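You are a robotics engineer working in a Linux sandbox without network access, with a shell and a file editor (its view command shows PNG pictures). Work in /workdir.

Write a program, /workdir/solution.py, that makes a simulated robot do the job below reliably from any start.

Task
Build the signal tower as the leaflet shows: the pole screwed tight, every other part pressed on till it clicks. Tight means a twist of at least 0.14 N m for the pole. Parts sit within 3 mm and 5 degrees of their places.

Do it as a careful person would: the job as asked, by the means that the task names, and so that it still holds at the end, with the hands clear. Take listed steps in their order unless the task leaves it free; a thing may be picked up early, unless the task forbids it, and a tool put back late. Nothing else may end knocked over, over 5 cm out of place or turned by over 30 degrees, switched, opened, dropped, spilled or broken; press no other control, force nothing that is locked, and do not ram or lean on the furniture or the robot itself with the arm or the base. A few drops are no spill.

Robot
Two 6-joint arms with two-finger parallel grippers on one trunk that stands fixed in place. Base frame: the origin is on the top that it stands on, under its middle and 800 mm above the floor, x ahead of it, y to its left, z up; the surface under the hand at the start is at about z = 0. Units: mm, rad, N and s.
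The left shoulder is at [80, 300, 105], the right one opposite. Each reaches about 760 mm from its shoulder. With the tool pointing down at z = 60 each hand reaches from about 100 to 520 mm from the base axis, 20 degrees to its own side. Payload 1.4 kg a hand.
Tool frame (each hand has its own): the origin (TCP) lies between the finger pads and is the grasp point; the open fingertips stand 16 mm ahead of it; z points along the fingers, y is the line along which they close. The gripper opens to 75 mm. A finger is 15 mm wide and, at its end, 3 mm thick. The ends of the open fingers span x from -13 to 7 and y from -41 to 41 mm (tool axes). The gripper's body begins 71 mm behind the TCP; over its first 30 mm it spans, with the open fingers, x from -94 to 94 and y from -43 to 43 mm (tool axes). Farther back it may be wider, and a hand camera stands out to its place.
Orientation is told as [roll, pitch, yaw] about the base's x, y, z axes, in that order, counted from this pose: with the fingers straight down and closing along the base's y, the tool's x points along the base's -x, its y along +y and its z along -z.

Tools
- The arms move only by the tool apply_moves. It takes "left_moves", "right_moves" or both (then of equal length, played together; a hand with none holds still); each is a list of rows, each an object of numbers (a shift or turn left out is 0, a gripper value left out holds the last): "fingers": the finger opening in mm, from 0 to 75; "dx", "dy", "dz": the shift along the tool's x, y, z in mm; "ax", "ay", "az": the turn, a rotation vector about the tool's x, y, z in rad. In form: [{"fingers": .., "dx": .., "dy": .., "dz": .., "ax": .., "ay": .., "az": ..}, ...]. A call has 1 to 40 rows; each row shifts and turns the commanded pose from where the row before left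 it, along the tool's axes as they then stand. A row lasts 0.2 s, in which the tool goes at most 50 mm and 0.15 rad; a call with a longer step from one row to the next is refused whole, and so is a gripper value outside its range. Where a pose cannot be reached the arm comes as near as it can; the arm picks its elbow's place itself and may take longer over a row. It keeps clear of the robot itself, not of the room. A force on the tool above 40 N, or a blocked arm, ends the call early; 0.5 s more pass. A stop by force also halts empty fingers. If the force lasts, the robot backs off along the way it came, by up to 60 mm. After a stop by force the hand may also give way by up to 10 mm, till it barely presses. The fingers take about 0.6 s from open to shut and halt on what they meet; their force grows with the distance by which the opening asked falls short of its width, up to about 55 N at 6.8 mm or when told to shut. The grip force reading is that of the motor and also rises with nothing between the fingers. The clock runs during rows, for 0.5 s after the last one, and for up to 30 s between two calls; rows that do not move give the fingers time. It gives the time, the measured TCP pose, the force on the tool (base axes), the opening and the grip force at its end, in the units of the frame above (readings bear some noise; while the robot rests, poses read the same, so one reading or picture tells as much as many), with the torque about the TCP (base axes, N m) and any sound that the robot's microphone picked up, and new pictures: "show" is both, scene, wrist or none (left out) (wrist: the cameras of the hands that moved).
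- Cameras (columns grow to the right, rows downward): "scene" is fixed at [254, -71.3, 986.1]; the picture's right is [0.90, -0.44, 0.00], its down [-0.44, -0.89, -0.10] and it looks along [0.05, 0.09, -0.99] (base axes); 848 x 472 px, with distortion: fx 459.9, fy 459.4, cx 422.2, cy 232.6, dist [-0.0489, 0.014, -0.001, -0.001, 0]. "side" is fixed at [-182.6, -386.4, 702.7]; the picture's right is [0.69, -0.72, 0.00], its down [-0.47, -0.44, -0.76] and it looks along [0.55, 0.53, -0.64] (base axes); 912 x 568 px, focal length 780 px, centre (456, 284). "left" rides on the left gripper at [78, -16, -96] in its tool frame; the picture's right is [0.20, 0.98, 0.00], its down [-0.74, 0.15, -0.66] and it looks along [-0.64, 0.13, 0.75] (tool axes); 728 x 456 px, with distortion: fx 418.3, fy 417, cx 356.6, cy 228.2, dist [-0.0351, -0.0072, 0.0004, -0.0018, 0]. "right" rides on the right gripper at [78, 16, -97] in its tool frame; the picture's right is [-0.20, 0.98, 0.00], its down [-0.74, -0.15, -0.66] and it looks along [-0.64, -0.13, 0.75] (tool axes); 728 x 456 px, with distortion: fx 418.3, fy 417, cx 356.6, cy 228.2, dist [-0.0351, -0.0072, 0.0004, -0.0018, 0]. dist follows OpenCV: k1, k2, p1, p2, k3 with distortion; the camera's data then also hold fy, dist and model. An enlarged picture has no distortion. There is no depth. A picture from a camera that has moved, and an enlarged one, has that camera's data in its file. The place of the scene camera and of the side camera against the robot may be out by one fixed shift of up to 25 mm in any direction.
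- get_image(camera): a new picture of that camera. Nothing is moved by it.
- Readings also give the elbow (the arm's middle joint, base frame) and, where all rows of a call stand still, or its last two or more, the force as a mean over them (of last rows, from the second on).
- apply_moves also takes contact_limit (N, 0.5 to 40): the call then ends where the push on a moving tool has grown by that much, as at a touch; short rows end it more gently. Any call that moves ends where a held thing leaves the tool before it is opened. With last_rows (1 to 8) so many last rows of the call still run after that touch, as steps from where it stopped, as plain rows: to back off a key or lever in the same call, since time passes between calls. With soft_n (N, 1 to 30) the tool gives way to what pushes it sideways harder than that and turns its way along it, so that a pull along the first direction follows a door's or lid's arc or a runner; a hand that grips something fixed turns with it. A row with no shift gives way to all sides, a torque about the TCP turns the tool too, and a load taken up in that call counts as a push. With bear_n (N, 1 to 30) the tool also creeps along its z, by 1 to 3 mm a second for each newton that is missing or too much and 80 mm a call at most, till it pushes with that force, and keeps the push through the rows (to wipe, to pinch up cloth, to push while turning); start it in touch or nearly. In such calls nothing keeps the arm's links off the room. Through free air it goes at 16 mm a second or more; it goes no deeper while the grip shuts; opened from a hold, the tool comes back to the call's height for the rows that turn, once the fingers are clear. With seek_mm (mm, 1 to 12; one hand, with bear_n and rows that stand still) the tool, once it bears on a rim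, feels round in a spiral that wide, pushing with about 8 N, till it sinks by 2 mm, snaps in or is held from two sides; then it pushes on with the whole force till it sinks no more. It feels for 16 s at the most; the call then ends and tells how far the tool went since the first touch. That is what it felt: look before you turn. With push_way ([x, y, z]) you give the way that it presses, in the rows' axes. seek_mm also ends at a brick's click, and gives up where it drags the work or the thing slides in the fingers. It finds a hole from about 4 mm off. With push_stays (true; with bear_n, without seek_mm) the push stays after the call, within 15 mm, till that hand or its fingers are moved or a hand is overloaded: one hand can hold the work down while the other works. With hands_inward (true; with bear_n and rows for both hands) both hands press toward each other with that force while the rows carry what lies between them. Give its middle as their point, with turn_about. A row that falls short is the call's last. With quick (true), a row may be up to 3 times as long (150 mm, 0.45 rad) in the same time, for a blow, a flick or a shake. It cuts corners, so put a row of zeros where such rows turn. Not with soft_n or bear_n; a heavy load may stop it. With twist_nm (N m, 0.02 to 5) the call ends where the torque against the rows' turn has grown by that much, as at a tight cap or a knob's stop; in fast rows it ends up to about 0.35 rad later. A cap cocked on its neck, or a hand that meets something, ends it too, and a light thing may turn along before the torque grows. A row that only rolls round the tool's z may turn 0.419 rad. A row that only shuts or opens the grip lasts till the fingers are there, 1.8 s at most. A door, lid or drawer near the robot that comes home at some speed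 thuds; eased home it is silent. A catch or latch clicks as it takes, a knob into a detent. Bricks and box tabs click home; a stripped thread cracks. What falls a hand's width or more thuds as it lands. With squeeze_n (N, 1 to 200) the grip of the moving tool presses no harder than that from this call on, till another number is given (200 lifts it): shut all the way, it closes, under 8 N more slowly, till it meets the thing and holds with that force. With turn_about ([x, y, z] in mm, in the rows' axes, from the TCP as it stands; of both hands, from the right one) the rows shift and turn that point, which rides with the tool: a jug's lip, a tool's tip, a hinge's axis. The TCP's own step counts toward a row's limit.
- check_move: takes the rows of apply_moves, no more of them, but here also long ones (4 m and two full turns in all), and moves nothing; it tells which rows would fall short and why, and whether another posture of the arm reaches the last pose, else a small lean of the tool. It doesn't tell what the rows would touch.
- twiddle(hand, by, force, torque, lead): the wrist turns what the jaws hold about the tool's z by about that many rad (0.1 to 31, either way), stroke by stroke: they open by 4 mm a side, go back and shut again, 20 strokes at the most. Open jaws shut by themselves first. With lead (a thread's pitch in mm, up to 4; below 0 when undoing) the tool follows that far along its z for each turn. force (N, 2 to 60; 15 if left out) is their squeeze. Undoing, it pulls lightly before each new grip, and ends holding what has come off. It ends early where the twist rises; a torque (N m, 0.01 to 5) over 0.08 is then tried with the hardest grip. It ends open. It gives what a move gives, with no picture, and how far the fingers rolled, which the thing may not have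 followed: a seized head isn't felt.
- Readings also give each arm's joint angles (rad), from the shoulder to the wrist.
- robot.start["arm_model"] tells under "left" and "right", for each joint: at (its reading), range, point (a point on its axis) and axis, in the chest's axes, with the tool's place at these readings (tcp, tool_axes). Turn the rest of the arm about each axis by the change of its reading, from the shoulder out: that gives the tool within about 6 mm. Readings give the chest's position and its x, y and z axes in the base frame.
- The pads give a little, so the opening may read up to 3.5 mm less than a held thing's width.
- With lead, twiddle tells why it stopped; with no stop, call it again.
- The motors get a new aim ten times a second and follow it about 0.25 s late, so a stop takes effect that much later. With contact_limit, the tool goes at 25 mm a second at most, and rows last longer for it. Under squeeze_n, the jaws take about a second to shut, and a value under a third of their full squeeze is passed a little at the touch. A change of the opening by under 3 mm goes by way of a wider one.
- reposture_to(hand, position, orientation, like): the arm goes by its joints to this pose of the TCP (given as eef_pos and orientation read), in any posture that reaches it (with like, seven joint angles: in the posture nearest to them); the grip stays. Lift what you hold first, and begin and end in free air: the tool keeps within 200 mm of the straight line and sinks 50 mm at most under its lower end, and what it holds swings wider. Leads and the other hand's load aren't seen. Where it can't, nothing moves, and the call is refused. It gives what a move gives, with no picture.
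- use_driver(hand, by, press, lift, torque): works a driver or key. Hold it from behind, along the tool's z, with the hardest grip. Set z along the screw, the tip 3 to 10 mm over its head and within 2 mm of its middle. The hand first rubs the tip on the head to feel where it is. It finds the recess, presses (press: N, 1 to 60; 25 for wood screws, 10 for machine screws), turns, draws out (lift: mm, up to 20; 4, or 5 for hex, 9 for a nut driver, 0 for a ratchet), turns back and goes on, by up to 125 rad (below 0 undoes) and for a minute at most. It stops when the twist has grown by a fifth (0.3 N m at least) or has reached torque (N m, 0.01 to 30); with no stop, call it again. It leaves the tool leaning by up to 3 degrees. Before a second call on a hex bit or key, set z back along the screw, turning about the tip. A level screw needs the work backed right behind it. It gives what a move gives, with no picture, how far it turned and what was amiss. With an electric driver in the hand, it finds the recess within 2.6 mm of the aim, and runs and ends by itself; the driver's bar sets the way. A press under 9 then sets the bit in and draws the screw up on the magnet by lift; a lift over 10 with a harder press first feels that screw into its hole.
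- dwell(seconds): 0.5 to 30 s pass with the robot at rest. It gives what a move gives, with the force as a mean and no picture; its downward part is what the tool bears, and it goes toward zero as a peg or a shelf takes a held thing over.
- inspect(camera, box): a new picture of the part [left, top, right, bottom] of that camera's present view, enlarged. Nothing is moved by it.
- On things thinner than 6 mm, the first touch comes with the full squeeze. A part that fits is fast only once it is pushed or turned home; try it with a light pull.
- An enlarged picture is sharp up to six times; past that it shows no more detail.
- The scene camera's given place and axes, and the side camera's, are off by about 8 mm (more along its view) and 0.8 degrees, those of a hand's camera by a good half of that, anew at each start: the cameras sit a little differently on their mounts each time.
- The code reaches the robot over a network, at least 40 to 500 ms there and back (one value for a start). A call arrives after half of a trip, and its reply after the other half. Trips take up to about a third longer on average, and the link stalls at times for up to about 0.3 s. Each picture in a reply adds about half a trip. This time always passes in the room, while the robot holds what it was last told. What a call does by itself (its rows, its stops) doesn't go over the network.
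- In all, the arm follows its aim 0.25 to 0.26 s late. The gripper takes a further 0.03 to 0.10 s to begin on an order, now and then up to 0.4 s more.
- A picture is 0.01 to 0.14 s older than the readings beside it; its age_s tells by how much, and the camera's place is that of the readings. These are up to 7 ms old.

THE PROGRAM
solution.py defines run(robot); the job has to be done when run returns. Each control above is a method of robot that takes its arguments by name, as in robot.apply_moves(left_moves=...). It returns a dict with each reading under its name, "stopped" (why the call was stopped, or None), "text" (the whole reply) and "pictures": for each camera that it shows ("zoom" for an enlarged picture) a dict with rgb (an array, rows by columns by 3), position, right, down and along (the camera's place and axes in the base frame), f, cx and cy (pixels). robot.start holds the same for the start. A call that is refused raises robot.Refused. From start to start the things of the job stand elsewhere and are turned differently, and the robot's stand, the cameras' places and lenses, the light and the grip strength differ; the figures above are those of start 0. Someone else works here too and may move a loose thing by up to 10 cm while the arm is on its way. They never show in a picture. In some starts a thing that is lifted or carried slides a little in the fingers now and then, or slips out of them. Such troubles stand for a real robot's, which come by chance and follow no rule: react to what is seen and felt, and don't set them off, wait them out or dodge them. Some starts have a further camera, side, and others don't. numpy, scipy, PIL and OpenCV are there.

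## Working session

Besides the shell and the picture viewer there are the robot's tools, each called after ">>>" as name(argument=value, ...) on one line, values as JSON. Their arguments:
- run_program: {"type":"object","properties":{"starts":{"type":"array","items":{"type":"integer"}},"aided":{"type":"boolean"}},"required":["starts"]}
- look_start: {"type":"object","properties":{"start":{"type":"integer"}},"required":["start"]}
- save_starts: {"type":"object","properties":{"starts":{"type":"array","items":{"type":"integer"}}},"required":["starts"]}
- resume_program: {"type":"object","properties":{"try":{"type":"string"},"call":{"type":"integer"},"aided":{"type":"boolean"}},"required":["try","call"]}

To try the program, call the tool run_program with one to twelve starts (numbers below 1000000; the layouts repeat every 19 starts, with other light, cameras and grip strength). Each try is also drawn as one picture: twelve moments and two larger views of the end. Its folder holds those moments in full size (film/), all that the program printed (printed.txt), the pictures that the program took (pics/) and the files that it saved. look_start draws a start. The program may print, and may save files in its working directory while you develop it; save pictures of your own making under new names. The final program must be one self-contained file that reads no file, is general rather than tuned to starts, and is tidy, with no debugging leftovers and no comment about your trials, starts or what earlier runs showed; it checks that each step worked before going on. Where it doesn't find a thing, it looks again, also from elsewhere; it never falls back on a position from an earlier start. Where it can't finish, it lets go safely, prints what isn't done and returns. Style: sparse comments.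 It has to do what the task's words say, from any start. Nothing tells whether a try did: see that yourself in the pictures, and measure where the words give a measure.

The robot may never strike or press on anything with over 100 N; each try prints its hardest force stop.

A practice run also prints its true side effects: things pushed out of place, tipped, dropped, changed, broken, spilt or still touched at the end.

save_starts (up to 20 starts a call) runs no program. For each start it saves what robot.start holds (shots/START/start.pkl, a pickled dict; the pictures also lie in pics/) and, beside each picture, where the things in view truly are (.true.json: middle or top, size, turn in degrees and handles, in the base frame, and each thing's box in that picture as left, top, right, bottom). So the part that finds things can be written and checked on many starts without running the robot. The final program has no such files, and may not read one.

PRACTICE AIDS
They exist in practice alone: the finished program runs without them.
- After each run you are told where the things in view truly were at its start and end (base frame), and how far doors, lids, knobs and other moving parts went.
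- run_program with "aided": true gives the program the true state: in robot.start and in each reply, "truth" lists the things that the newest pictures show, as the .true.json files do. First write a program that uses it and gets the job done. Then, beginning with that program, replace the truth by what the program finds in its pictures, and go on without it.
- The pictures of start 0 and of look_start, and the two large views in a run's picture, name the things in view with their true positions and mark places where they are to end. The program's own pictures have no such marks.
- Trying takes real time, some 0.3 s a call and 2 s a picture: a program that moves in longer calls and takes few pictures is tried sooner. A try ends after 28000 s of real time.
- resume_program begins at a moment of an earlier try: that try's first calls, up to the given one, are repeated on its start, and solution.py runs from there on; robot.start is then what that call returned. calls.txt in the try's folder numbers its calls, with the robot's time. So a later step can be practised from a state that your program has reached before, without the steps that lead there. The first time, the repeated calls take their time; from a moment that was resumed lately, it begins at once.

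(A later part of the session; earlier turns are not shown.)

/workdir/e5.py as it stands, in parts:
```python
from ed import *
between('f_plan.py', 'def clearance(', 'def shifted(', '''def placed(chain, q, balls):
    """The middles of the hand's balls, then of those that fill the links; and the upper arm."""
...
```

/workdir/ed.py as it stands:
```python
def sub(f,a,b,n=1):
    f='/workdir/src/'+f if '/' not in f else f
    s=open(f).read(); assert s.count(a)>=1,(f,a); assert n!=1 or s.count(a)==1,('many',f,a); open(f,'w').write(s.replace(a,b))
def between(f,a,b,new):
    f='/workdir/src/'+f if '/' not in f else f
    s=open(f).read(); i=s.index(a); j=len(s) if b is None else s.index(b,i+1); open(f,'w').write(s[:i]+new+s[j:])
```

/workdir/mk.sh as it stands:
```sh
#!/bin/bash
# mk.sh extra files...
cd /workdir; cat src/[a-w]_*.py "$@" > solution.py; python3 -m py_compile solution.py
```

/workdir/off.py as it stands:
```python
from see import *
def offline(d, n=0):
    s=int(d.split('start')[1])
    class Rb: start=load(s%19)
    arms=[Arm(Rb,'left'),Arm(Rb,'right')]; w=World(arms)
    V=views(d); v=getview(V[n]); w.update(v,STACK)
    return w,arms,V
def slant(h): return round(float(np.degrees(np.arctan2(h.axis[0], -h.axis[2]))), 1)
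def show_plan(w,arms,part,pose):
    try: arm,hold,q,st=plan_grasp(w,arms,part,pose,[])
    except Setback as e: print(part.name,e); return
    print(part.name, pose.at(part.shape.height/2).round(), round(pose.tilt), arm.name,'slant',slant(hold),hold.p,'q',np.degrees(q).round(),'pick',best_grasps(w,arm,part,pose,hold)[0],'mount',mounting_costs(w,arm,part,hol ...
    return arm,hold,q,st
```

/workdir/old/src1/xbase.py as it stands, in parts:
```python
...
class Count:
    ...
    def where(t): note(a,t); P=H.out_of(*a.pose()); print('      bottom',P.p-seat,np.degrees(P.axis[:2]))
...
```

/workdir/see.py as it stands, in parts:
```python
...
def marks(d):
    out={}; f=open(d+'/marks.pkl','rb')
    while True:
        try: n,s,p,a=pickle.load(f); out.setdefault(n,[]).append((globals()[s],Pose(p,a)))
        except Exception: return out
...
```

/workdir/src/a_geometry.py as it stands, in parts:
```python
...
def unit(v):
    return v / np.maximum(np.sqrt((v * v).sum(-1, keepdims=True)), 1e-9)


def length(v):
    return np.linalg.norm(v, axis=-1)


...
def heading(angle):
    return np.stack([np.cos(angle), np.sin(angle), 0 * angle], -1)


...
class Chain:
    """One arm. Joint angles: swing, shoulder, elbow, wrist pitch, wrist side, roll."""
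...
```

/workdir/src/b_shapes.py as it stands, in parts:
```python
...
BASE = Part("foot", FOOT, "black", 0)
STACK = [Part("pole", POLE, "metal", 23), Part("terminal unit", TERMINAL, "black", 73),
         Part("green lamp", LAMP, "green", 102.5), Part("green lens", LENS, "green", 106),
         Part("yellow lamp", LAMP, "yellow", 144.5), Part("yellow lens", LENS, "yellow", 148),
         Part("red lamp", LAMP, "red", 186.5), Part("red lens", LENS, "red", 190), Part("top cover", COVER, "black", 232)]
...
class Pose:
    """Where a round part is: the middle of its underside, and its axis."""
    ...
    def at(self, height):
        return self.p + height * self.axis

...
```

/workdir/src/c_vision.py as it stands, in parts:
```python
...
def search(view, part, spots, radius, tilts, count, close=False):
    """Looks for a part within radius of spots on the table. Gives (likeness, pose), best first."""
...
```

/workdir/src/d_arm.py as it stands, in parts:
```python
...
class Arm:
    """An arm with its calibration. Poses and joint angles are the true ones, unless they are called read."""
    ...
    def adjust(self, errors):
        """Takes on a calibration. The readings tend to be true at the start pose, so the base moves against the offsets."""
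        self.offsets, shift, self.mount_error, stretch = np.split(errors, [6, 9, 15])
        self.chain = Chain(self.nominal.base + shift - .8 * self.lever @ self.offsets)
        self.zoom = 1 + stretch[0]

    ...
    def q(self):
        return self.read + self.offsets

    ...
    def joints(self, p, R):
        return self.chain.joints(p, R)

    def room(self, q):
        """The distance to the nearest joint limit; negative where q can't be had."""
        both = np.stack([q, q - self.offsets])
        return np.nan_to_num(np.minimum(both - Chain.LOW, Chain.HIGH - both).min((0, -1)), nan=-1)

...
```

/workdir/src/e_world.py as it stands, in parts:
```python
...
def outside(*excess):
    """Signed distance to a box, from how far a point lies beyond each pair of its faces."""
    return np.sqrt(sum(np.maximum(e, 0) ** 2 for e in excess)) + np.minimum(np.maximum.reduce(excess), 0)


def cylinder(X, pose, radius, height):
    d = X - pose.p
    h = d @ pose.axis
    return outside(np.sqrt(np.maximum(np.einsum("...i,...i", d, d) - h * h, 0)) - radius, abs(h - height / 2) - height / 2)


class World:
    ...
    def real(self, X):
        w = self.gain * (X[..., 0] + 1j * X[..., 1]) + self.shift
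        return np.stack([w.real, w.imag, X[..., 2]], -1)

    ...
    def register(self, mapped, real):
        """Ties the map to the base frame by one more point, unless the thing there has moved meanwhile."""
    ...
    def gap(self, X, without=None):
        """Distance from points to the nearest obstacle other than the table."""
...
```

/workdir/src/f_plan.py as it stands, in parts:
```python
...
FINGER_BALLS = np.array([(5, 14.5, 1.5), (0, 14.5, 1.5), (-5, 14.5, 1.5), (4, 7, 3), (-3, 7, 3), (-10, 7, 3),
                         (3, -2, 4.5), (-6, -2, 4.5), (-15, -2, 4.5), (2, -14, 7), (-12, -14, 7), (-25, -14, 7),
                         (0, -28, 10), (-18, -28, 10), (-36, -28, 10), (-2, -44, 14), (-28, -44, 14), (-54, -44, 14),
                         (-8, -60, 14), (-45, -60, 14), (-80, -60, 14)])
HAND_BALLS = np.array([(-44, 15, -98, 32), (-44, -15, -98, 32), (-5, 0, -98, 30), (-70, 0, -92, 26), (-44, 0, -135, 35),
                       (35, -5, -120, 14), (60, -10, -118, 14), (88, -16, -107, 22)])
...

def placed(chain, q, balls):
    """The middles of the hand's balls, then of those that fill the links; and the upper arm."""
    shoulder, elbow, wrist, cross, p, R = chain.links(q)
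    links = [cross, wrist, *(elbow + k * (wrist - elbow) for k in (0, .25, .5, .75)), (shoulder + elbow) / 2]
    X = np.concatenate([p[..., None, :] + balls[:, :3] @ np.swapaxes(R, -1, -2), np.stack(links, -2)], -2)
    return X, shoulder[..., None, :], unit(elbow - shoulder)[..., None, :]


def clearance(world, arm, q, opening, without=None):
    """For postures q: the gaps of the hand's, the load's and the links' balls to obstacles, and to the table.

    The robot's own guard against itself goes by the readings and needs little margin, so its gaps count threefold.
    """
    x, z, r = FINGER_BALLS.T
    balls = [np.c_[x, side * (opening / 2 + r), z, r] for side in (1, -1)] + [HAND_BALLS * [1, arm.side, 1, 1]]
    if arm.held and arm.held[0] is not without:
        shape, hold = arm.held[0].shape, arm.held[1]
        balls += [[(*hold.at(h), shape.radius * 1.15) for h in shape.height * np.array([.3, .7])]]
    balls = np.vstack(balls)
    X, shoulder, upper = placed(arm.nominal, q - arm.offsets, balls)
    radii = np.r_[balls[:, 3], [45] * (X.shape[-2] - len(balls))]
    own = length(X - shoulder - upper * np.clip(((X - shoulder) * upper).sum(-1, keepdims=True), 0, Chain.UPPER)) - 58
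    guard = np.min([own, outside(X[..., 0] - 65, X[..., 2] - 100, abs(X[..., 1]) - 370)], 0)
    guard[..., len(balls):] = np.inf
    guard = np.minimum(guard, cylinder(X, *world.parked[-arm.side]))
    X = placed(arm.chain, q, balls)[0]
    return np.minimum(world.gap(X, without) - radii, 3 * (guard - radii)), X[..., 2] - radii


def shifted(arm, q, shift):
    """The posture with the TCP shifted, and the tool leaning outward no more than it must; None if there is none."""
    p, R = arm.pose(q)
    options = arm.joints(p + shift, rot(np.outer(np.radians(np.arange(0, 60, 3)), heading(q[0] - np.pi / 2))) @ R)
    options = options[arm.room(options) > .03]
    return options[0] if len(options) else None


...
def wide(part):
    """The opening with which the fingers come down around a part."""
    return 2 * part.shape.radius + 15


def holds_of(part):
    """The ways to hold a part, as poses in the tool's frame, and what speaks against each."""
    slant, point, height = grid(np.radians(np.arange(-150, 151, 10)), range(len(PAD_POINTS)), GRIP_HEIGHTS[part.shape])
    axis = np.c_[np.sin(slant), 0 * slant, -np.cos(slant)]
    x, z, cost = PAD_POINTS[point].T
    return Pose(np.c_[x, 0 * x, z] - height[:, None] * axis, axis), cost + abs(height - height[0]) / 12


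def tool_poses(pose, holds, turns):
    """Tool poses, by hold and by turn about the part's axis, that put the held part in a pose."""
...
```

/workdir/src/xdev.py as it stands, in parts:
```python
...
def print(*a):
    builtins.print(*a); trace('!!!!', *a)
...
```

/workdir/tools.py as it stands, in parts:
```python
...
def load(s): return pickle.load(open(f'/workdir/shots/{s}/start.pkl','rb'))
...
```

```bash
cd /workdir && export OMP_NUM_THREADS=1 OPENBLAS_NUM_THREADS=1; cat > an66.py <<'EOF'
from off import *
w,arms,V=offline('runs/022_start16'); part=STACK[0]
pose=Pose(np.array([170.,283,12.4]),unit(np.array([-1,.04,0])))
w.register(w.leads[part][1].at(31),pose.at(31))
holds,own=holds_of(part); out=[]
for a in arms:
    turns=np.radians(np.arange(0,360,5.))
    p,R=tool_poses(pose,holds,turns); q=a.joints(p,R).reshape(-1,6); idx=np.nonzero(a.room(q)>.04)[0]; q=q[idx]
    x, z, r = FINGER_BALLS.T; op=34
    balls = np.vstack([np.c_[x, side * (op / 2 + r), z, r] for side in (1, -1)] + [HAND_BALLS * [1, a.side, 1, 1]])
    X=placed(a.chain,q,balls)[0]; rad=np.r_[balls[:,3],[45]*7]
    phys=np.minimum(w.gap(X,part),X[...,2])-rad; G=clearance(w,a,q,op,part)[0]; g=G.min(-1)
    ok=np.nonzero(phys.min(-1)>-3)[0]; o=ok[np.argsort(-np.minimum(g,phys.min(-1))[ok])[:130]]; print(a.name,len(ok))
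    for i in o[:14]:
        h=idx[i]//len(turns); print('  ',slant(Pose(holds.p[h],holds.axis[h])),holds.p[h].round(),np.degrees(q[i]).round(),'phys',phys[i].min().round(1),phys[i].argmin(),'all',g[i].round(1),G[i].argmin())
    out.append(q[o])
pickle.dump(out,open('cand16.pkl','wb'))
EOF
python an66.py
```

```text
left 60
   90.0 [-36.   0.  12.] [-39. -17. 148.  65.  20.  39.] phys 0.4 21 all -26.9 49
   90.0 [-30.  -0.  12.] [-37. -16. 147.  64.  20.  38.] phys 0.4 21 all -29.3 49
   90.0 [-26.   0.  12.] [-37. -15. 146.  64.  20.  37.] phys 0.4 21 all -32.2 49
   90.0 [-38.   0.  10.] [-39. -18. 148.  65.  20.  39.] phys -1.0 21 all -32.4 44
   90.0 [-28.   0.  10.] [-37. -16. 147.  64.  20.  37.] phys -1.0 22 all -32.8 49
   90.0 [-40.  -0.  12.] [-40. -18. 148.  66.  20.  40.] phys 0.4 22 all -35.7 44
   90.0 [-36.   0.  12.] [-34. -22. 149.  64.  17.  33.] phys 1.8 21 all -43.1 49
   90.0 [-36.   0.  12.] [-43. -12. 146.  66.  22.  45.] phys -1.9 38 all -44.9 49
   90.0 [-30.  -0.  12.] [-41. -11. 145.  66.  23.  43.] phys -2.3 38 all -44.9 49
   90.0 [-40.  -0.  12.] [-44. -13. 147.  67.  22.  46.] phys -1.2 38 all -44.9 49
   90.0 [-26.   0.  12.] [-41. -11. 145.  65.  23.  42.] phys -2.7 38 all -44.9 49
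   90.0 [-38.   0.  10.] [-34. -22. 149.  64.  17.  34.] phys 0.3 21 all -46.2 44
   90.0 [-30.  -0.  12.] [-33. -21. 148.  63.  17.  32.] phys 1.8 22 all -48.9 49
   90.0 [-40.  -0.  12.] [-35. -23. 149.  65.  17.  34.] phys 1.8 21 all -49.8 44
right 14
   -120.0 [16.  0.  4.] [ 75.  62.  39.  62.  35. 105.] phys -0.6 0 all -1.4 41
   -120.0 [16.  0.  4.] [ 74.  54.  55.  48.  36. 104.] phys -2.0 15 all -2.0 15
   -130.0 [23.  0. -6.] [ 72.  60.  46.  57.  46. 109.] phys -2.0 0 all -0.2 15
   -130.0 [ 31.   0. -13.] [ 73.  59.  49.  55.  46. 108.] phys -2.0 0 all 1.1 49
   -120.0 [14.  0.  2.] [ 74.  62.  39.  62.  35. 105.] phys -2.7 0 all -1.3 15
   -120.0 [12.  0.  4.] [ 74.  63.  38.  63.  35. 105.] phys -2.7 15 all -2.7 15
   -110.0 [17.  0.  6.] [77. 45. 73. 30. 26. 99.] phys -2.9 0 all -3.9 41
   -130.0 [ 29.   0. -14.] [ 74.  69.  27.  71.  45. 108.] phys -3.0 0 all -7.9 41
   -130.0 [ 31.   0. -13.] [ 74.  69.  28.  71.  45. 108.] phys -0.7 0 all -8.5 41
   -120.0 [26.  0. -2.] [ 76.  53.  58.  46.  35. 103.] phys -1.9 0 all -9.5 41
   -110.0 [13.  0.  6.] [ 77.  50.  62.  41.  25. 100.] phys -2.9 0 all -18.0 41
   -120.0 [22.  0. -2.] [ 75.  61.  42.  60.  34. 103.] phys -2.4 0 all -22.2 41
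   -120.0 [24.  0. -4.] [ 76.  60.  42.  60.  34. 103.] phys -2.7 0 all -28.0 41
   80.0 [-35.   0.  18.] [ 80.  43.  77.  23.  -6. -84.] phys -2.6 21 all -51.2 49
```

>>> run_program(starts=[16], aided=true)

```text
start 16: the program ran to its end; ended at 43 s after 118 calls; force stops 0; side effects: none; picture: runs/024_start16/film.png
truly, at the start (base frame, mm): tower foot middle [227.0, 39.0, 17.0], turned -151.0 degrees; pole middle [139.0, 283.0, 12.0], turned -91.0 degrees; terminal unit middle [274.0, 297.0, 31.0], turned 160.0 degrees; green plug-in lamp middle [391.0, 351.0, 16.0], turned -99.0 degrees; green lens middle [307.0, -93.0, 36.0], turned 101.0 degrees; yellow plug-in lamp middle [423.0, 291.0, 28.0], turned 36.0 degrees; yellow lens middle [146.0, -220.0, 25.0], turned 126.0 degrees; red plug-in lamp middle [353.0, 225.0, 28.0], turned 175.0 degrees; red lens middle [451.0, -24.0, 25.0], turned -176.0 degrees; top cover middle [210.0, 224.0, 21.0], turned -89.0 degrees; two-stud link middle [415.0, -290.0, 8.0], turned -34.0 degrees; clear spacer middle [340.0, -295.0, 16.0], turned -90.0 degrees; two-stud link middle [442.0, -271.0, 7.0], turned 10.0 degrees; two-stud link middle [433.0, -335.0, 8.0], turned 178.0 degrees; clear spacer middle [340.0, -295.0, 9.0], turned -90.0 degrees; white diode module middle [340.0, -351.0, 25.0], turned -90.0 degrees
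truly, at the end (base frame, mm): tower foot middle [227.0, 39.0, 17.0], turned -151.0 degrees; pole middle [139.0, 283.0, 12.0], turned -91.0 degrees; terminal unit middle [274.0, 297.0, 31.0], turned 160.0 degrees; green plug-in lamp middle [391.0, 351.0, 16.0], turned -99.0 degrees; green lens middle [307.0, -93.0, 36.0], turned 101.0 degrees; yellow plug-in lamp middle [423.0, 291.0, 28.0], turned 36.0 degrees; yellow lens middle [146.0, -220.0, 25.0], turned 126.0 degrees; red plug-in lamp middle [353.0, 225.0, 28.0], turned 175.0 degrees; red lens middle [451.0, -24.0, 25.0], turned -176.0 degrees; top cover middle [210.0, 224.0, 21.0], turned -89.0 degrees; lamp board middle [311.0, 254.0, 12.0], turned -89.0 degrees; lens board middle [310.0, -140.0, 8.0], turned -90.0 degrees; leaflet middle [575.0, 69.0, 133.0], turned -93.0 degrees; power lead middle [305.0, -250.0, 10.0]; green diode module middle [229.0, 394.0, 9.0], turned 180.0 degrees; three-stud link middle [257.0, 422.0, 16.0], turned -90.0 degrees
truly, parts that move: speed knob turns from 0 (shut) to 180 (open) degrees: -0 at the start, -0 to -0 on the way, -0 at the end
```

```bash
cd /workdir && export OMP_NUM_THREADS=1 OPENBLAS_NUM_THREADS=1; cat > an67.py <<'EOF'
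from off import *
L=pickle.load(open('runs/024_start16/self.pkl','rb'))
for i,(name,aims,parked,t) in enumerate(L):
    if i<24 or name=='right' and (i-60)%14<8: print(name,parked[:2],np.degrees(aims[-1]).round(),re.sub(r'row (\d+)(, \d+)+',r'row \1..',t)[-0:130].replace('hand would fall short','').replace('the arm would meet',''))
EOF
python an67.py
```

```text
left [-1.55 -0.25] [-39. -17. 148.  65.  20.  39.] every row is in reach
left [-1.55 -0.25] [-37. -16. 147.  64.  20.  38.] every row is in reach
left [-1.55 -0.25] [-37. -15. 146.  64.  20.  37.] every row is in reach
left [-1.55 -0.25] [-39. -18. 148.  65.  20.  39.] every row is in reach
left [-1.55 -0.25] [-37. -16. 147.  64.  20.  37.] every row is in reach
left [-1.55 -0.25] [-40. -18. 148.  66.  20.  40.] every row is in reach
left [-1.55 -0.25] [-34. -22. 149.  64.  17.  33.] every row is in reach
left [-1.55 -0.25] [-43. -12. 146.  66.  22.  45.] every row is in reach
left [-1.55 -0.25] [-41. -11. 145.  66.  23.  43.] every row is in reach
left [-1.55 -0.25] [-44. -13. 147.  67.  22.  46.] every row is in reach
left [-1.55 -0.25] [-41. -11. 145.  65.  23.  42.] every row is in reach
left [-1.55 -0.25] [-34. -22. 149.  64.  17.  34.] every row is in reach
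left [-1.55 -0.25] [-33. -21. 148.  63.  17.  32.] every row is in reach
left [-1.55 -0.25] [-35. -23. 149.  65.  17.  34.] every row is in reach
left [-1.55 -0.25] [-32. -20. 147.  63.  17.  31.] every row is in reach
left [-1.55 -0.25] [-32. -20. 148.  63.  17.  31.] every row is in reach
left [-1.55 -0.25] [-38. -29. 151.  61.  22.  34.] every row is in reach
left [-1.55 -0.25] [-40. -30. 151.  63.  22.  37.] every row is in reach
left [-1.55 -0.25] [-37. -28. 151.  60.  22.  34.] every row is in reach
left [-1.55 -0.25] [-37. -28. 150.  61.  22.  33.] every row is in reach
left [-1.55 -0.25] [-22. -13. 144.  64.  10.  23.] every row is in reach
left [-1.55 -0.25] [-40. -30. 152.  63.  22.  37.] every row is in reach
left [-1.55 -0.25] [-48. -26. 151.  66.  24.  46.] left : row 15 (row 15:  the robot's body; short by 7.0 mm and 0.035 rad; no clear posture r
left [-1.55 -0.25] [-45. -24. 150.  64.  25.  43.] every row is in reach
right [ 1.55 -0.25] [ 75.  62.  39.  62.  35. 105.] every row is in reach
right [ 1.55 -0.25] [ 74.  54.  55.  48.  36. 104.] every row is in reach
right [ 1.55 -0.25] [ 72.  60.  46.  57.  46. 109.] every row is in reach
right [ 1.55 -0.25] [ 73.  59.  49.  55.  46. 108.] every row is in reach
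right [ 1.55 -0.25] [ 74.  62.  39.  62.  35. 105.] every row is in reach
right [ 1.55 -0.25] [ 74.  63.  38.  63.  35. 105.] every row is in reach
right [ 1.55 -0.25] [77. 45. 73. 30. 26. 99.] every row is in reach
right [ 1.55 -0.25] [ 74.  69.  27.  71.  45. 108.] every row is in reach
right [1.55 0.25] [ 75.  62.  39.  62.  35. 105.] every row is in reach
right [1.55 0.25] [ 74.  54.  55.  48.  36. 104.] every row is in reach
right [1.55 0.25] [ 72.  60.  46.  57.  46. 109.] every row is in reach
right [1.55 0.25] [ 73.  59.  49.  55.  46. 108.] every row is in reach
right [1.55 0.25] [ 74.  62.  39.  62.  35. 105.] every row is in reach
right [1.55 0.25] [ 74.  63.  38.  63.  35. 105.] every row is in reach
right [1.55 0.25] [77. 45. 73. 30. 26. 99.] every row is in reach
right [1.55 0.25] [ 74.  69.  27.  71.  45. 108.] every row is in reach
right [2.2 0. ] [ 75.  62.  39.  62.  35. 105.] every row is in reach
right [2.2 0. ] [ 74.  54.  55.  48.  36. 104.] every row is in reach
right [2.2 0. ] [ 72.  60.  46.  57.  46. 109.] every row is in reach
right [2.2 0. ] [ 73.  59.  49.  55.  46. 108.] every row is in reach
right [2.2 0. ] [ 74.  62.  39.  62.  35. 105.] every row is in reach
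right [2.2 0. ] [ 74.  63.  38.  63.  35. 105.] every row is in reach
right [2.2 0. ] [77. 45. 73. 30. 26. 99.] every row is in reach
right [2.2 0. ] [ 74.  69.  27.  71.  45. 108.] every row is in reach
```

```bash
cd /workdir && export OMP_NUM_THREADS=1 OPENBLAS_NUM_THREADS=1; cat > an67.py <<'EOF'
from off import *
class Rb: start=load(0)
arms={n:Arm(Rb,n) for n in ('left','right')}
L=[(n,a,f,t) for n,a,f,t in pickle.load(open('runs/020_start0/self.pkl','rb'))]+[(n,a,34.,t) for n,a,p,t in pickle.load(open('runs/024_start16/self.pkl','rb')) if n=='left']
ok=[];bad=[]
def own(arm,q,op):
    x, z, r = FINGER_BALLS.T
    balls = np.vstack([np.c_[x, side * (op / 2 + r), z, r] for side in (1, -1)] + [HAND_BALLS * [1, arm.side, 1, 1]])
    X,sh,up=placed(arm.nominal,q,balls); X=X[:,:len(balls)]
    along=((X-sh)*up).sum(-1); d=X-sh-up*np.clip(along,0,264)[...,None]
    side=heading(q[:,0]+np.pi/2)[:,None]
    box=outside(X[..., 0] - 65, X[..., 2] - 100, abs(X[..., 1]) - 370)-balls[:,3]
    return length(d)-balls[:,3],along,(d*side).sum(-1),box,X
for n,aims,f,t in L:
    m=re.search(r'\(row (\d+): the arm would meet the robot',t)
    if 'every row' in t: ok.append(own(arms[n],aims[10:],f))
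    elif m:
        k=int(m.group(1)); ok.append(own(arms[n],aims[:k],f)); bad.append((own(arms[n],aims[k:k+1],f),n,aims[k],f,re.search(r'short by ([\d.]+)',t).group(1)))
D=np.vstack([o[0] for o in ok]); B=np.vstack([o[3] for o in ok])
print('least allowed',D.min(0).round().astype(int)); print('box',B.min(0).round().astype(int))
for (d,al,sd,box,X),n,q,f,short in sorted(bad,key=lambda b:b[0][0].argmin()):
    i=d[0].argmin()
    if box.min()>5: print(n[0],int(f),i,d[0,i].round(),'along',al[0,i].round(),'side',sd[0,i].round(),'short',short,'| margin over allowed',(d[0]-D.min(0)).min().round(),(d[0]-D.min(0)).argmin(), 'box',box.min().round())
EOF
python an67.py | awk 'NR<6 || NR%2==0' | cut -c1-200 | head -60
```

```text
least allowed [59 57 57 54 52 52 49 48 48 44 44 46 42 44 49 41 47 43 47 46 47 51 54 56 49 51 54 46 49 53 43 49 52 44 47 46 44 39 42 45 43 47 54 48 35 62 46 38 38 18]
box [-43 -43 -42 -41 -40 -38 -41 -32 -31 -42 -30 -36 -43 -34 -42 -44 -41 -35 -37 -29 -42 -57 -61 -64 -57 -62 -65 -56 -61 -56 -56 -50 -43 -48 -38 -41 -43 -47 -31 -50 -32 -37
  -6 -23 -28 -18 -30 -26 -40 -71]
l 75 12 35.0 along -14.0 side 5.0 short 8.0 | margin over allowed -8.0 12 box 37.0
l 75 12 39.0 along -22.0 side 11.0 short 6.0 | margin over allowed -4.0 12 box 51.0
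l 35 15 55.0 along -29.0 side -1.0 short 6.0 | margin over allowed 14.0 18 box 47.0
l 75 15 86.0 along 19.0 side -44.0 short 4.0 | margin over allowed 40.0 16 box 26.0
l 35 15 55.0 along -21.0 side -18.0 short 5.0 | margin over allowed 15.0 15 box 70.0
l 75 15 44.0 along -40.0 side -21.0 short 5.0 | margin over allowed -1.0 18 box 53.0
l 35 15 58.0 along -22.0 side -31.0 short 3.0 | margin over allowed 17.0 18 box 68.0
l 75 15 71.0 along 2.0 side -37.0 short 7.0 | margin over allowed 30.0 18 box 24.0
l 35 15 73.0 along -6.0 side -19.0 short 8.0 | margin over allowed 32.0 15 box 26.0
l 35 15 51.0 along -5.0 side 49.0 short 7.0 | margin over allowed 9.0 18 box 16.0
r 75 15 36.0 along -8.0 side 3.0 short 7.0 | margin over allowed -5.0 12 box 48.0
l 34 15 39.0 along -6.0 side 34.0 short 3.0 | margin over allowed -2.0 15 box 26.0
l 34 15 33.0 along -2.0 side 29.0 short 12.0 | margin over allowed -8.0 15 box 20.0
l 34 15 40.0 along -1.0 side 30.0 short 6.0 | margin over allowed -1.0 12 box 13.0
l 34 15 32.0 along -4.0 side 31.0 short 11.0 | margin over allowed -9.0 15 box 25.0
l 34 15 31.0 along -2.0 side 30.0 short 13.0 | margin over allowed -10.0 15 box 26.0
l 34 15 40.0 along -1.0 side 35.0 short 5.0 | margin over allowed -0.0 15 box 12.0
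l 34 15 38.0 along -2.0 side 34.0 short 7.0 | margin over allowed -2.0 15 box 11.0
l 35 17 77.0 along -11.0 side 5.0 short 6.0 | margin over allowed 33.0 14 box 47.0
r 75 18 63.0 along -16.0 side 46.0 short 5.0 | margin over allowed 17.0 18 box 29.0
r 35 18 62.0 along -11.0 side -47.0 short 9.0 | margin over allowed 15.0 18 box 54.0
r 35 19 62.0 along -31.0 side -33.0 short 4.0 | margin over allowed 15.0 19 box 45.0
l 75 30 39.0 along -10.0 side 19.0 short 6.0 | margin over allowed -6.0 31 box 51.0
l 75 33 41.0 along -14.0 side -16.0 short 4.0 | margin over allowed -3.0 33 box 36.0
l 75 36 37.0 along -13.0 side -18.0 short 9.0 | margin over allowed -7.0 36 box 31.0
l 35 36 66.0 along -18.0 side -30.0 short 4.0 | margin over allowed 23.0 36 box 55.0
l 35 36 58.0 along -24.0 side -6.0 short 4.0 | margin over allowed 14.0 36 box 21.0
l 75 36 45.0 along -26.0 side 8.0 short 6.0 | margin over allowed 2.0 36 box 9.0
r 35 36 58.0 along -20.0 side 34.0 short 3.0 | margin over allowed 14.0 36 box 69.0
l 75 38 35.0 along -20.0 side 17.0 short 8.0 | margin over allowed -7.0 38 box 25.0
l 75 38 35.0 along -31.0 side 3.0 short 8.0 | margin over allowed -7.0 40 box 36.0
l 75 39 42.0 along -27.0 side 26.0 short 6.0 | margin over allowed -3.0 39 box 39.0
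l 75 41 48.0 along 5.0 side 52.0 short 2.0 | margin over allowed 1.0 41 box 39.0
l 75 41 43.0 along -13.0 side 11.0 short 4.0 | margin over allowed -4.0 41 box 38.0
l 75 41 39.0 along -6.0 side -2.0 short 5.0 | margin over allowed -8.0 41 box 45.0
l 35 41 63.0 along -21.0 side 67.0 short 2.0 | margin over allowed 2.0 45 box 26.0
l 75 42 74.0 along -26.0 side -55.0 short 2.0 | margin over allowed 19.0 42 box 30.0
l 75 42 51.0 along -48.0 side -34.0 short 4.0 | margin over allowed -5.0 45 box 24.0
l 35 43 95.0 along -12.0 side 32.0 short 2.0 | margin over allowed 47.0 43 box 22.0
r 35 43 49.0 along -9.0 side -47.0 short 6.0 | margin over allowed 0.0 43 box 47.0
l 35 46 257.0 along 63.0 side 14.0 short 12.0 | margin over allowed 211.0 46 box 26.0
r 75 48 48.0 along 41.0 side 58.0 short 4.0 | margin over allowed 10.0 48 box 27.0
l 35 49 237.0 along 43.0 side 0.0 short 3.0 | margin over allowed 214.0 48 box 13.0
l 35 49 37.0 along 13.0 side 3.0 short 3.0 | margin over allowed 19.0 49 box 50.0
l 75 49 36.0 along 3.0 side 37.0 short 5.0 | margin over allowed 18.0 49 box 32.0
l 35 49 38.0 along -10.0 side 45.0 short 4.0 | margin over allowed 20.0 49 box 43.0
l 75 49 37.0 along 61.0 side 37.0 short 4.0 | margin over allowed 19.0 49 box 63.0
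l 75 49 31.0 along 53.0 side -12.0 short 5.0 | margin over allowed 13.0 49 box 55.0
l 35 49 42.0 along 68.0 side -45.0 short 6.0 | margin over allowed 25.0 49 box 7.0
l 35 49 27.0 along 67.0 side 19.0 short 3.0 | margin over allowed 10.0 49 box 66.0
l 75 49 32.0 along 39.0 side -32.0 short 6.0 | margin over allowed 14.0 49 box 13.0
l 75 49 23.0 along 74.0 side 1.0 short 4.0 | margin over allowed 5.0 49 box 48.0
l 75 49 30.0 along 22.0 side -23.0 short 3.0 | margin over allowed 13.0 49 box 11.0
l 75 49 31.0 along 22.0 side -30.0 short 4.0 | margin over allowed 13.0 49 box 19.0
l 35 49 62.0 along 92.0 side -64.0 short 6.0 | margin over allowed 42.0 48 box 11.0
l 75 49 39.0 along 20.0 side 39.0 short 4.0 | margin over allowed 22.0 49 box 38.0
l 35 49 26.0 along 57.0 side 9.0 short 10.0 | margin over allowed 8.0 49 box 66.0
```

```bash
cd /workdir && export OMP_NUM_THREADS=1 OPENBLAS_NUM_THREADS=1; cat > an68.py <<'EOF'
from off import *
class Rb: start=load(0)
arms={n:Arm(Rb,n) for n in ('left','right')}
L=[(n,a,f,t) for n,a,f,t in pickle.load(open('runs/020_start0/self.pkl','rb'))]+[(n,a,34.,t) for n,a,p,t in pickle.load(open('runs/024_start16/self.pkl','rb')) if n=='left']
def feat(arm,q,op):
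    x, z, r = FINGER_BALLS.T
    balls = np.vstack([np.c_[x, side * (op / 2 + r), z, r] for side in (1, -1)] + [HAND_BALLS * [1, arm.side, 1, 1]])
    X,sh,up=placed(arm.nominal,q,balls); X=X[:,:len(balls)]; r=balls[:,3].copy(); 
    along=((X-sh)*up).sum(-1); d=X-sh-up*np.clip(along,0,264)[...,None]
    side=heading(q[:,0]+np.pi/2)[:,None]; s=(d*side).sum(-1)
    out=[]
    for Lh in (0,10,20,30): 
        g=length(d-side*np.clip(s,-Lh,Lh)[...,None])-r; out+=[g[:,:-1].min(1),g[:,-1]]
    out.append((np.hypot(*(X-arm.nominal.base)[...,:2].transpose(2,0,1))-r+np.maximum(X[...,2]-r-75,0)*3).min(1))
    out.append((np.hypot(X[...,0],X[...,1])-r).min(1))
    out.append((X[...,0]-r+np.maximum(X[...,2]-r-60,0)*3).min(1))
    return np.array(out).T
ok=[];bad=[]
for n,aims,f,t in L:
    m=re.search(r'\(row (\d+): the arm would meet the robot',t)
    if 'every row' in t: ok.append(feat(arms[n],aims[-3:],f))
    elif m: k=int(m.group(1)); ok.append(feat(arms[n],aims[k-1:k],f)); bad.append(feat(arms[n],aims[k:k+1],f))
ok,bad=np.vstack(ok),np.vstack(bad); print(len(ok),len(bad)); print(np.percentile(ok,[0,1,3],axis=0).round())
res=[]
for k in range(4):
  for r1 in range(24,60,2):
    for r2 in range(14,50,2):
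      for rb in range(30,80,4):
        for x0 in (60,70,80,90,100):
          f=lambda F:(F[:,2*k]<r1)|(F[:,2*k+1]<r2)|(F[:,8]<rb)|(F[:,10]<x0)
          res.append(((~f(bad)).sum()*3+f(ok).sum(),(~f(bad)).sum(),f(ok).sum(),k*10,r1,r2,rb,x0))
for r in sorted(res)[:8]: print(np.array(r))
k,r1,r2,rb,x0=sorted(res)[0][3:]; k//=10
print(bad[~((bad[:,2*k]<r1)|(bad[:,2*k+1]<r2)|(bad[:,8]<rb)|(bad[:,10]<x0))][:,[2*k,2*k+1,8,9,10]].round())
EOF
python an68.py
```

```text
1640 242
[[ 35.  18.  30.  16.  22.  11.  15.   3.  39. -32. -70.]
 [ 40.  29.  34.  26.  29.  18.  23.  11.  53.   6.   7.]
 [ 44.  36.  39.  30.  33.  24.  28.  16.  59.  21.  36.]]
[497  81 254   0  42  40  54  60]
[500  65 305   0  48  40  58  60]
[500  76 272   0  42  42  54  60]
[500  77 269  10  42  32  58  60]
[500  84 248   0  42  40  50  60]
[500  88 236   0  42  38  54  60]
[501  66 303   0  48  40  54  60]
[502  68 298  10  42  36  58  60]
[[ 48. 172. 193. 176. 279.]
 [252. 237. 371.   2. 145.]
 [ 55. 127.  86. 169. 145.]
 [ 59.  46.  62. 303. 141.]
 [ 63. 168.  68. 328. 126.]
 [266. 299. 466.   5. 213.]
 [ 43. 149.  60. 331. 152.]
 [ 48.  91.  78. 286.  98.]
 [ 79. 182.  96.  96.  92.]
 [ 70.  40. 186. 313. 278.]
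 [148. 130. 265.  27. 162.]
 [ 53.  64. 108. 169. 123.]
 [206. 182. 563.   4. 277.]
 [ 63. 106. 122. 221. 215.]
 [204. 181. 393.  24. 105.]
 [ 66.  95.  93. 212. 120.]
 [ 86. 173.  98. 160.  91.]
 [ 67.  42.  92. 157.  84.]
 [ 60. 191.  74. 176. 132.]
 [204. 182. 607. -14. 468.]
 [ 59. 110.  81. 216. 112.]
 [ 53.  64. 111. 265. 214.]
 [ 55. 118.  94. 245. 167.]
 [ 77. 197.  82. 214. 112.]
 [ 58. 111. 106. 156. 147.]
 [ 46. 140.  74. 158.  84.]
 [ 44.  48.  58. 238. 122.]
 [ 56.  60. 151. 210. 229.]
 [161. 130. 486. -27. 313.]
 [ 80.  62. 105. 158.  76.]
 [206. 257. 232.   2. 116.]
 [ 46.  75.  77. 160. 107.]
 [ 58.  91.  86. 218. 137.]
 [302. 299. 505.  52. 148.]
 [257. 265. 501. -31. 180.]
 [174. 144. 329.  -6. 122.]
 [147. 113. 255.  18. 143.]
 [ 52.  50. 140. 222. 239.]
 [ 78.  40.  88. 137.  72.]
 [ 46.  65.  62. 229.  82.]
 [ 48.  96.  71. 194. 133.]
 [ 59. 139. 146. 252. 246.]
 [ 63.  64. 102. 151. 116.]
 [ 48.  52.  86. 213. 123.]
 [ 65.  40.  55. 347.  81.]
 [223. 211. 352.  -2. 157.]
 [ 69.  50.  85. 218. 108.]
 [ 71. 135.  95. 158.  89.]
 [148. 244. 167.   7.  65.]
 [ 44.  80.  78. 196. 130.]
 [ 63. 185. 161. 182. 232.]
 [ 73.  64.  90. 125.  70.]
 [ 73. 149.  93. 105.  91.]
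 [185. 183. 197.  11.  69.]
 [ 46.  77.  60. 187. 115.]
 [ 58.  61. 117. 164. 143.]
 [ 45.  55.  62. 167.  74.]
 [232. 217. 360.  79. 104.]
 [ 51.  76.  61. 238.  79.]
 [ 74. 109.  86. 169.  71.]
 [ 95. 143. 113. 145.  91.]
 [ 96.  95.  91. 146.  92.]
 [ 77. 202.  89. 213. 105.]
 [240. 231. 429. 142.  97.]
 [ 63.  77.  70. 229.  94.]
 [ 61.  87.  78. 231. 129.]
 [ 49.  68.  84. 150. 101.]
 [ 61. 138.  78. 233. 120.]
 [ 62.  70.  73. 318. 116.]
 [ 62. 102. 100. 210. 178.]
 [234. 228. 729.  23. 397.]
 [ 77.  52.  63. 201.  77.]
 [ 58.  93. 126. 198. 216.]
 [168. 136. 313.  -1. 109.]
 [ 45.  53. 101. 200. 126.]
 [ 61. 197.  81. 276. 186.]
 [ 49.  95. 122. 297. 221.]
 [ 47.  40.  65. 217. 107.]
 [ 72.  40. 120. 326. 179.]
 [ 44.  87.  63. 168. 106.]
 [ 47.  81.  73. 163.  87.]]
```

```bash
cd /workdir && export OMP_NUM_THREADS=1 OPENBLAS_NUM_THREADS=1; cat > e6.py <<'EOF'
from ed import *
between('f_plan.py', 'def placed(', 'def shifted(', '''def clearance(world, arm, q, opening, without=None):
    """For postures q: the gaps of the hand's, the load's and the links' balls to obstacles, and to the table.

    The robot keeps clear of itself by its readings, so that is checked too; those gaps are well known and count double.
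    """
    x, z, r = FINGER_BALLS.T
    balls = [np.c_[x, side * (opening / 2 + r), z, r] for side in (1, -1)] + [HAND_BALLS * [1, arm.side, 1, 1]]
    if arm.held and arm.held[0] is not without:
        shape, hold = arm.held[0].shape, arm.held[1]
        balls += [[(*hold.at(h), shape.radius * 1.15) for h in shape.height * np.array([.3, .7])]]
    balls, gaps = np.vstack(balls), []
    for shoulder, elbow, wrist, cross, p, R in (arm.nominal.links(q - arm.offsets), arm.chain.links(q)):
        hand = p[..., None, :] + balls[:, :3] @ np.swapaxes(R, -1, -2)
        links = np.stack([cross, wrist, *(elbow + k * (wrist - elbow) for k in (0, .25, .5, .75)), (shoulder + elbow) / 2], -2)
        d, upper = hand - shoulder[..., None, :], unit(elbow - shoulder)[..., None, :]
        own = length(d - upper * np.clip((d * upper).sum(-1, keepdims=True), 0, Chain.UPPER)) - np.where(balls[:, 0] > 50, 30, 44)
        X, radii = np.concatenate([hand, links], -2), np.r_[balls[:, 3], [45] * links.shape[-2]]
        gap = cylinder(X, *world.parked[-arm.side])
        gap[..., :len(balls)] = np.minimum(gap[..., :len(balls)], own)
        gaps.append(2 * (gap - radii))
    return np.min(gaps + [world.gap(X, without) - radii], 0), X[..., 2] - radii


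''')
EOF
python e6.py; cat > an63.py <<'EOF'
from off import *
w,arms,V=offline('runs/022_start16'); M=marks('runs/022_start16')
part=STACK[0]
pose=Pose(np.array([170.,283,12.4]),unit(np.array([-1,.04,0])))
w.register(w.leads[part][1].at(31),pose.at(31))
arms[0].adjust(np.r_[np.radians([ 0.9,-0.2,-0.4,0.,-1.3,-1.9]),np.zeros(10)]); arms[1].adjust(np.r_[np.radians([-1.4,0.3,-0.,3.6,3.3,-1.5]),np.zeros(10)])
for dx in (0,3,6):
    arm,hold,q,st=show_plan(w,arms,part,Pose(pose.p+[dx,0,0],pose.axis))
    g,l=clearance(w,arm,q,wide(STACK[0]),STACK[0]); print(np.minimum(g,l).round().astype(int))
for part in STACK[1:]:
    w.built=[BASE]+STACK[:STACK.index(part)]; L=w.leads[part][1]; pose=Pose(w.real(L.p),L.axis); show_plan(w,arms,part,pose)
EOF
python an63.py
```

```text
pole [139. 284.  12.] 90 left slant 100.0 [-39.42  -0.     4.9 ] q [-22. -16. 146.  65.  10.  23.] pick [35.94] mount [inf] ('staging', array([415.5 , 146.85,  12.35]), array([-0.5 , -0.87,  0.  ]))
[ 15  14  13  21  19  18  22  26  24  22  31  22  24  36  30  24  44  38  32  53  25   4   3   2   9   8   6  15  14  12  23  21  12  33  23   9  38  14  -2  39  16   7
  46  36  17  34  68  18   9  -4  69 117 162 134 107  99  35]
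pole [142. 284.  12.] 90 left slant 100.0 [-39.42  -0.     4.9 ] q [-22. -15. 145.  65.  10.  22.] pick [36.23] mount [inf] ('staging', array([415.5 , 146.85,  12.35]), array([-0.5 , -0.87,  0.  ]))
[ 15  14  13  21  19  18  25  26  21  25  29  22  27  35  30  27  44  36  36  52  23   4   3   2   9   8   6  15  14  12  23  21  10  33  22   6  35  12  -2  37  16   7
  46  36  22  34  70  22  11  -3  72 119 163 135 108 101  35]
pole [145. 284.  12.] 90 left slant 100.0 [-39.42  -0.     4.9 ] q [-22. -14. 145.  64.  11.  22.] pick [37.04] mount [inf] ('staging', array([415.5 , 146.85,  12.35]), array([-0.5 , -0.87,  0.  ]))
[ 15  14  13  21  19  18  28  26  19  28  27  21  30  34  30  30  44  34  39  52  21   4   3   2   9   8   6  15  14  12  23  19   9  33  20   4  33  10  -2  35  15   7
  45  35  28  34  70  25  12  -3  74 121 164 136 109 102  36]
terminal unit [276. 306.  26.] 1 left slant -20.0 [ 7.52  0.   25.67] q [  3. -18. 140.  38.  -1.   1.] pick [0.] mount [0.] None
green lamp [390. 357.  22.] 1 left slant -20.0 [ 8.21  0.   27.55] q [ 10.   8. 116.  35.   0.  -3.] pick [0.] mount [0.15] None
green lens [316. -89.  30.] 1 right slant -20.0 [ 7.87  0.   26.61] q [ 41.   6. 118.  36.   3.  11.] pick [0.01] mount [0.] None
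yellow lamp [427. 303.  22.] 1 left slant -30.0 [10.5   0.   28.19] q [  2.   6. 121.  23.  -3.  -4.] pick [0.] mount [0.11] None
yellow lens [ 154. -219.   31.] 91 left slant -120.0 [19.92  0.   -6.5 ] q [-77.  39.  75.  40. -21. -65.] pick [0.27] mount [inf] ('staging', array([388.  ,  99.22,  24.5 ]), array([0.5 , 0.87, 0.  ]))
red lamp [358. 234.  22.] 1 left slant -30.0 [10.5   0.   28.19] q [-12.  -7. 134.  23.  -1.   1.] pick [0.] mount [0.17] None
red lens [456. -18.  31.] 90 right slant -70.0 [21.61  0.   12.87] q [ 51.  51.  61.  62. -35.  40.] pick [0.29] mount [1.24] None
top cover [211. 228.  20.] 14 left slant -40.0 [10.03  0.   21.08] q [-12. -28. 145.  57. -26. -85.] pick [0.36] mount [0.2] None
```

```bash
cd /workdir && ./mk.sh src/xdev.py; python -c "import solution" && echo ok; rm -rf runs/022_*/pics runs/019_*/pics
```

```text
ok
```

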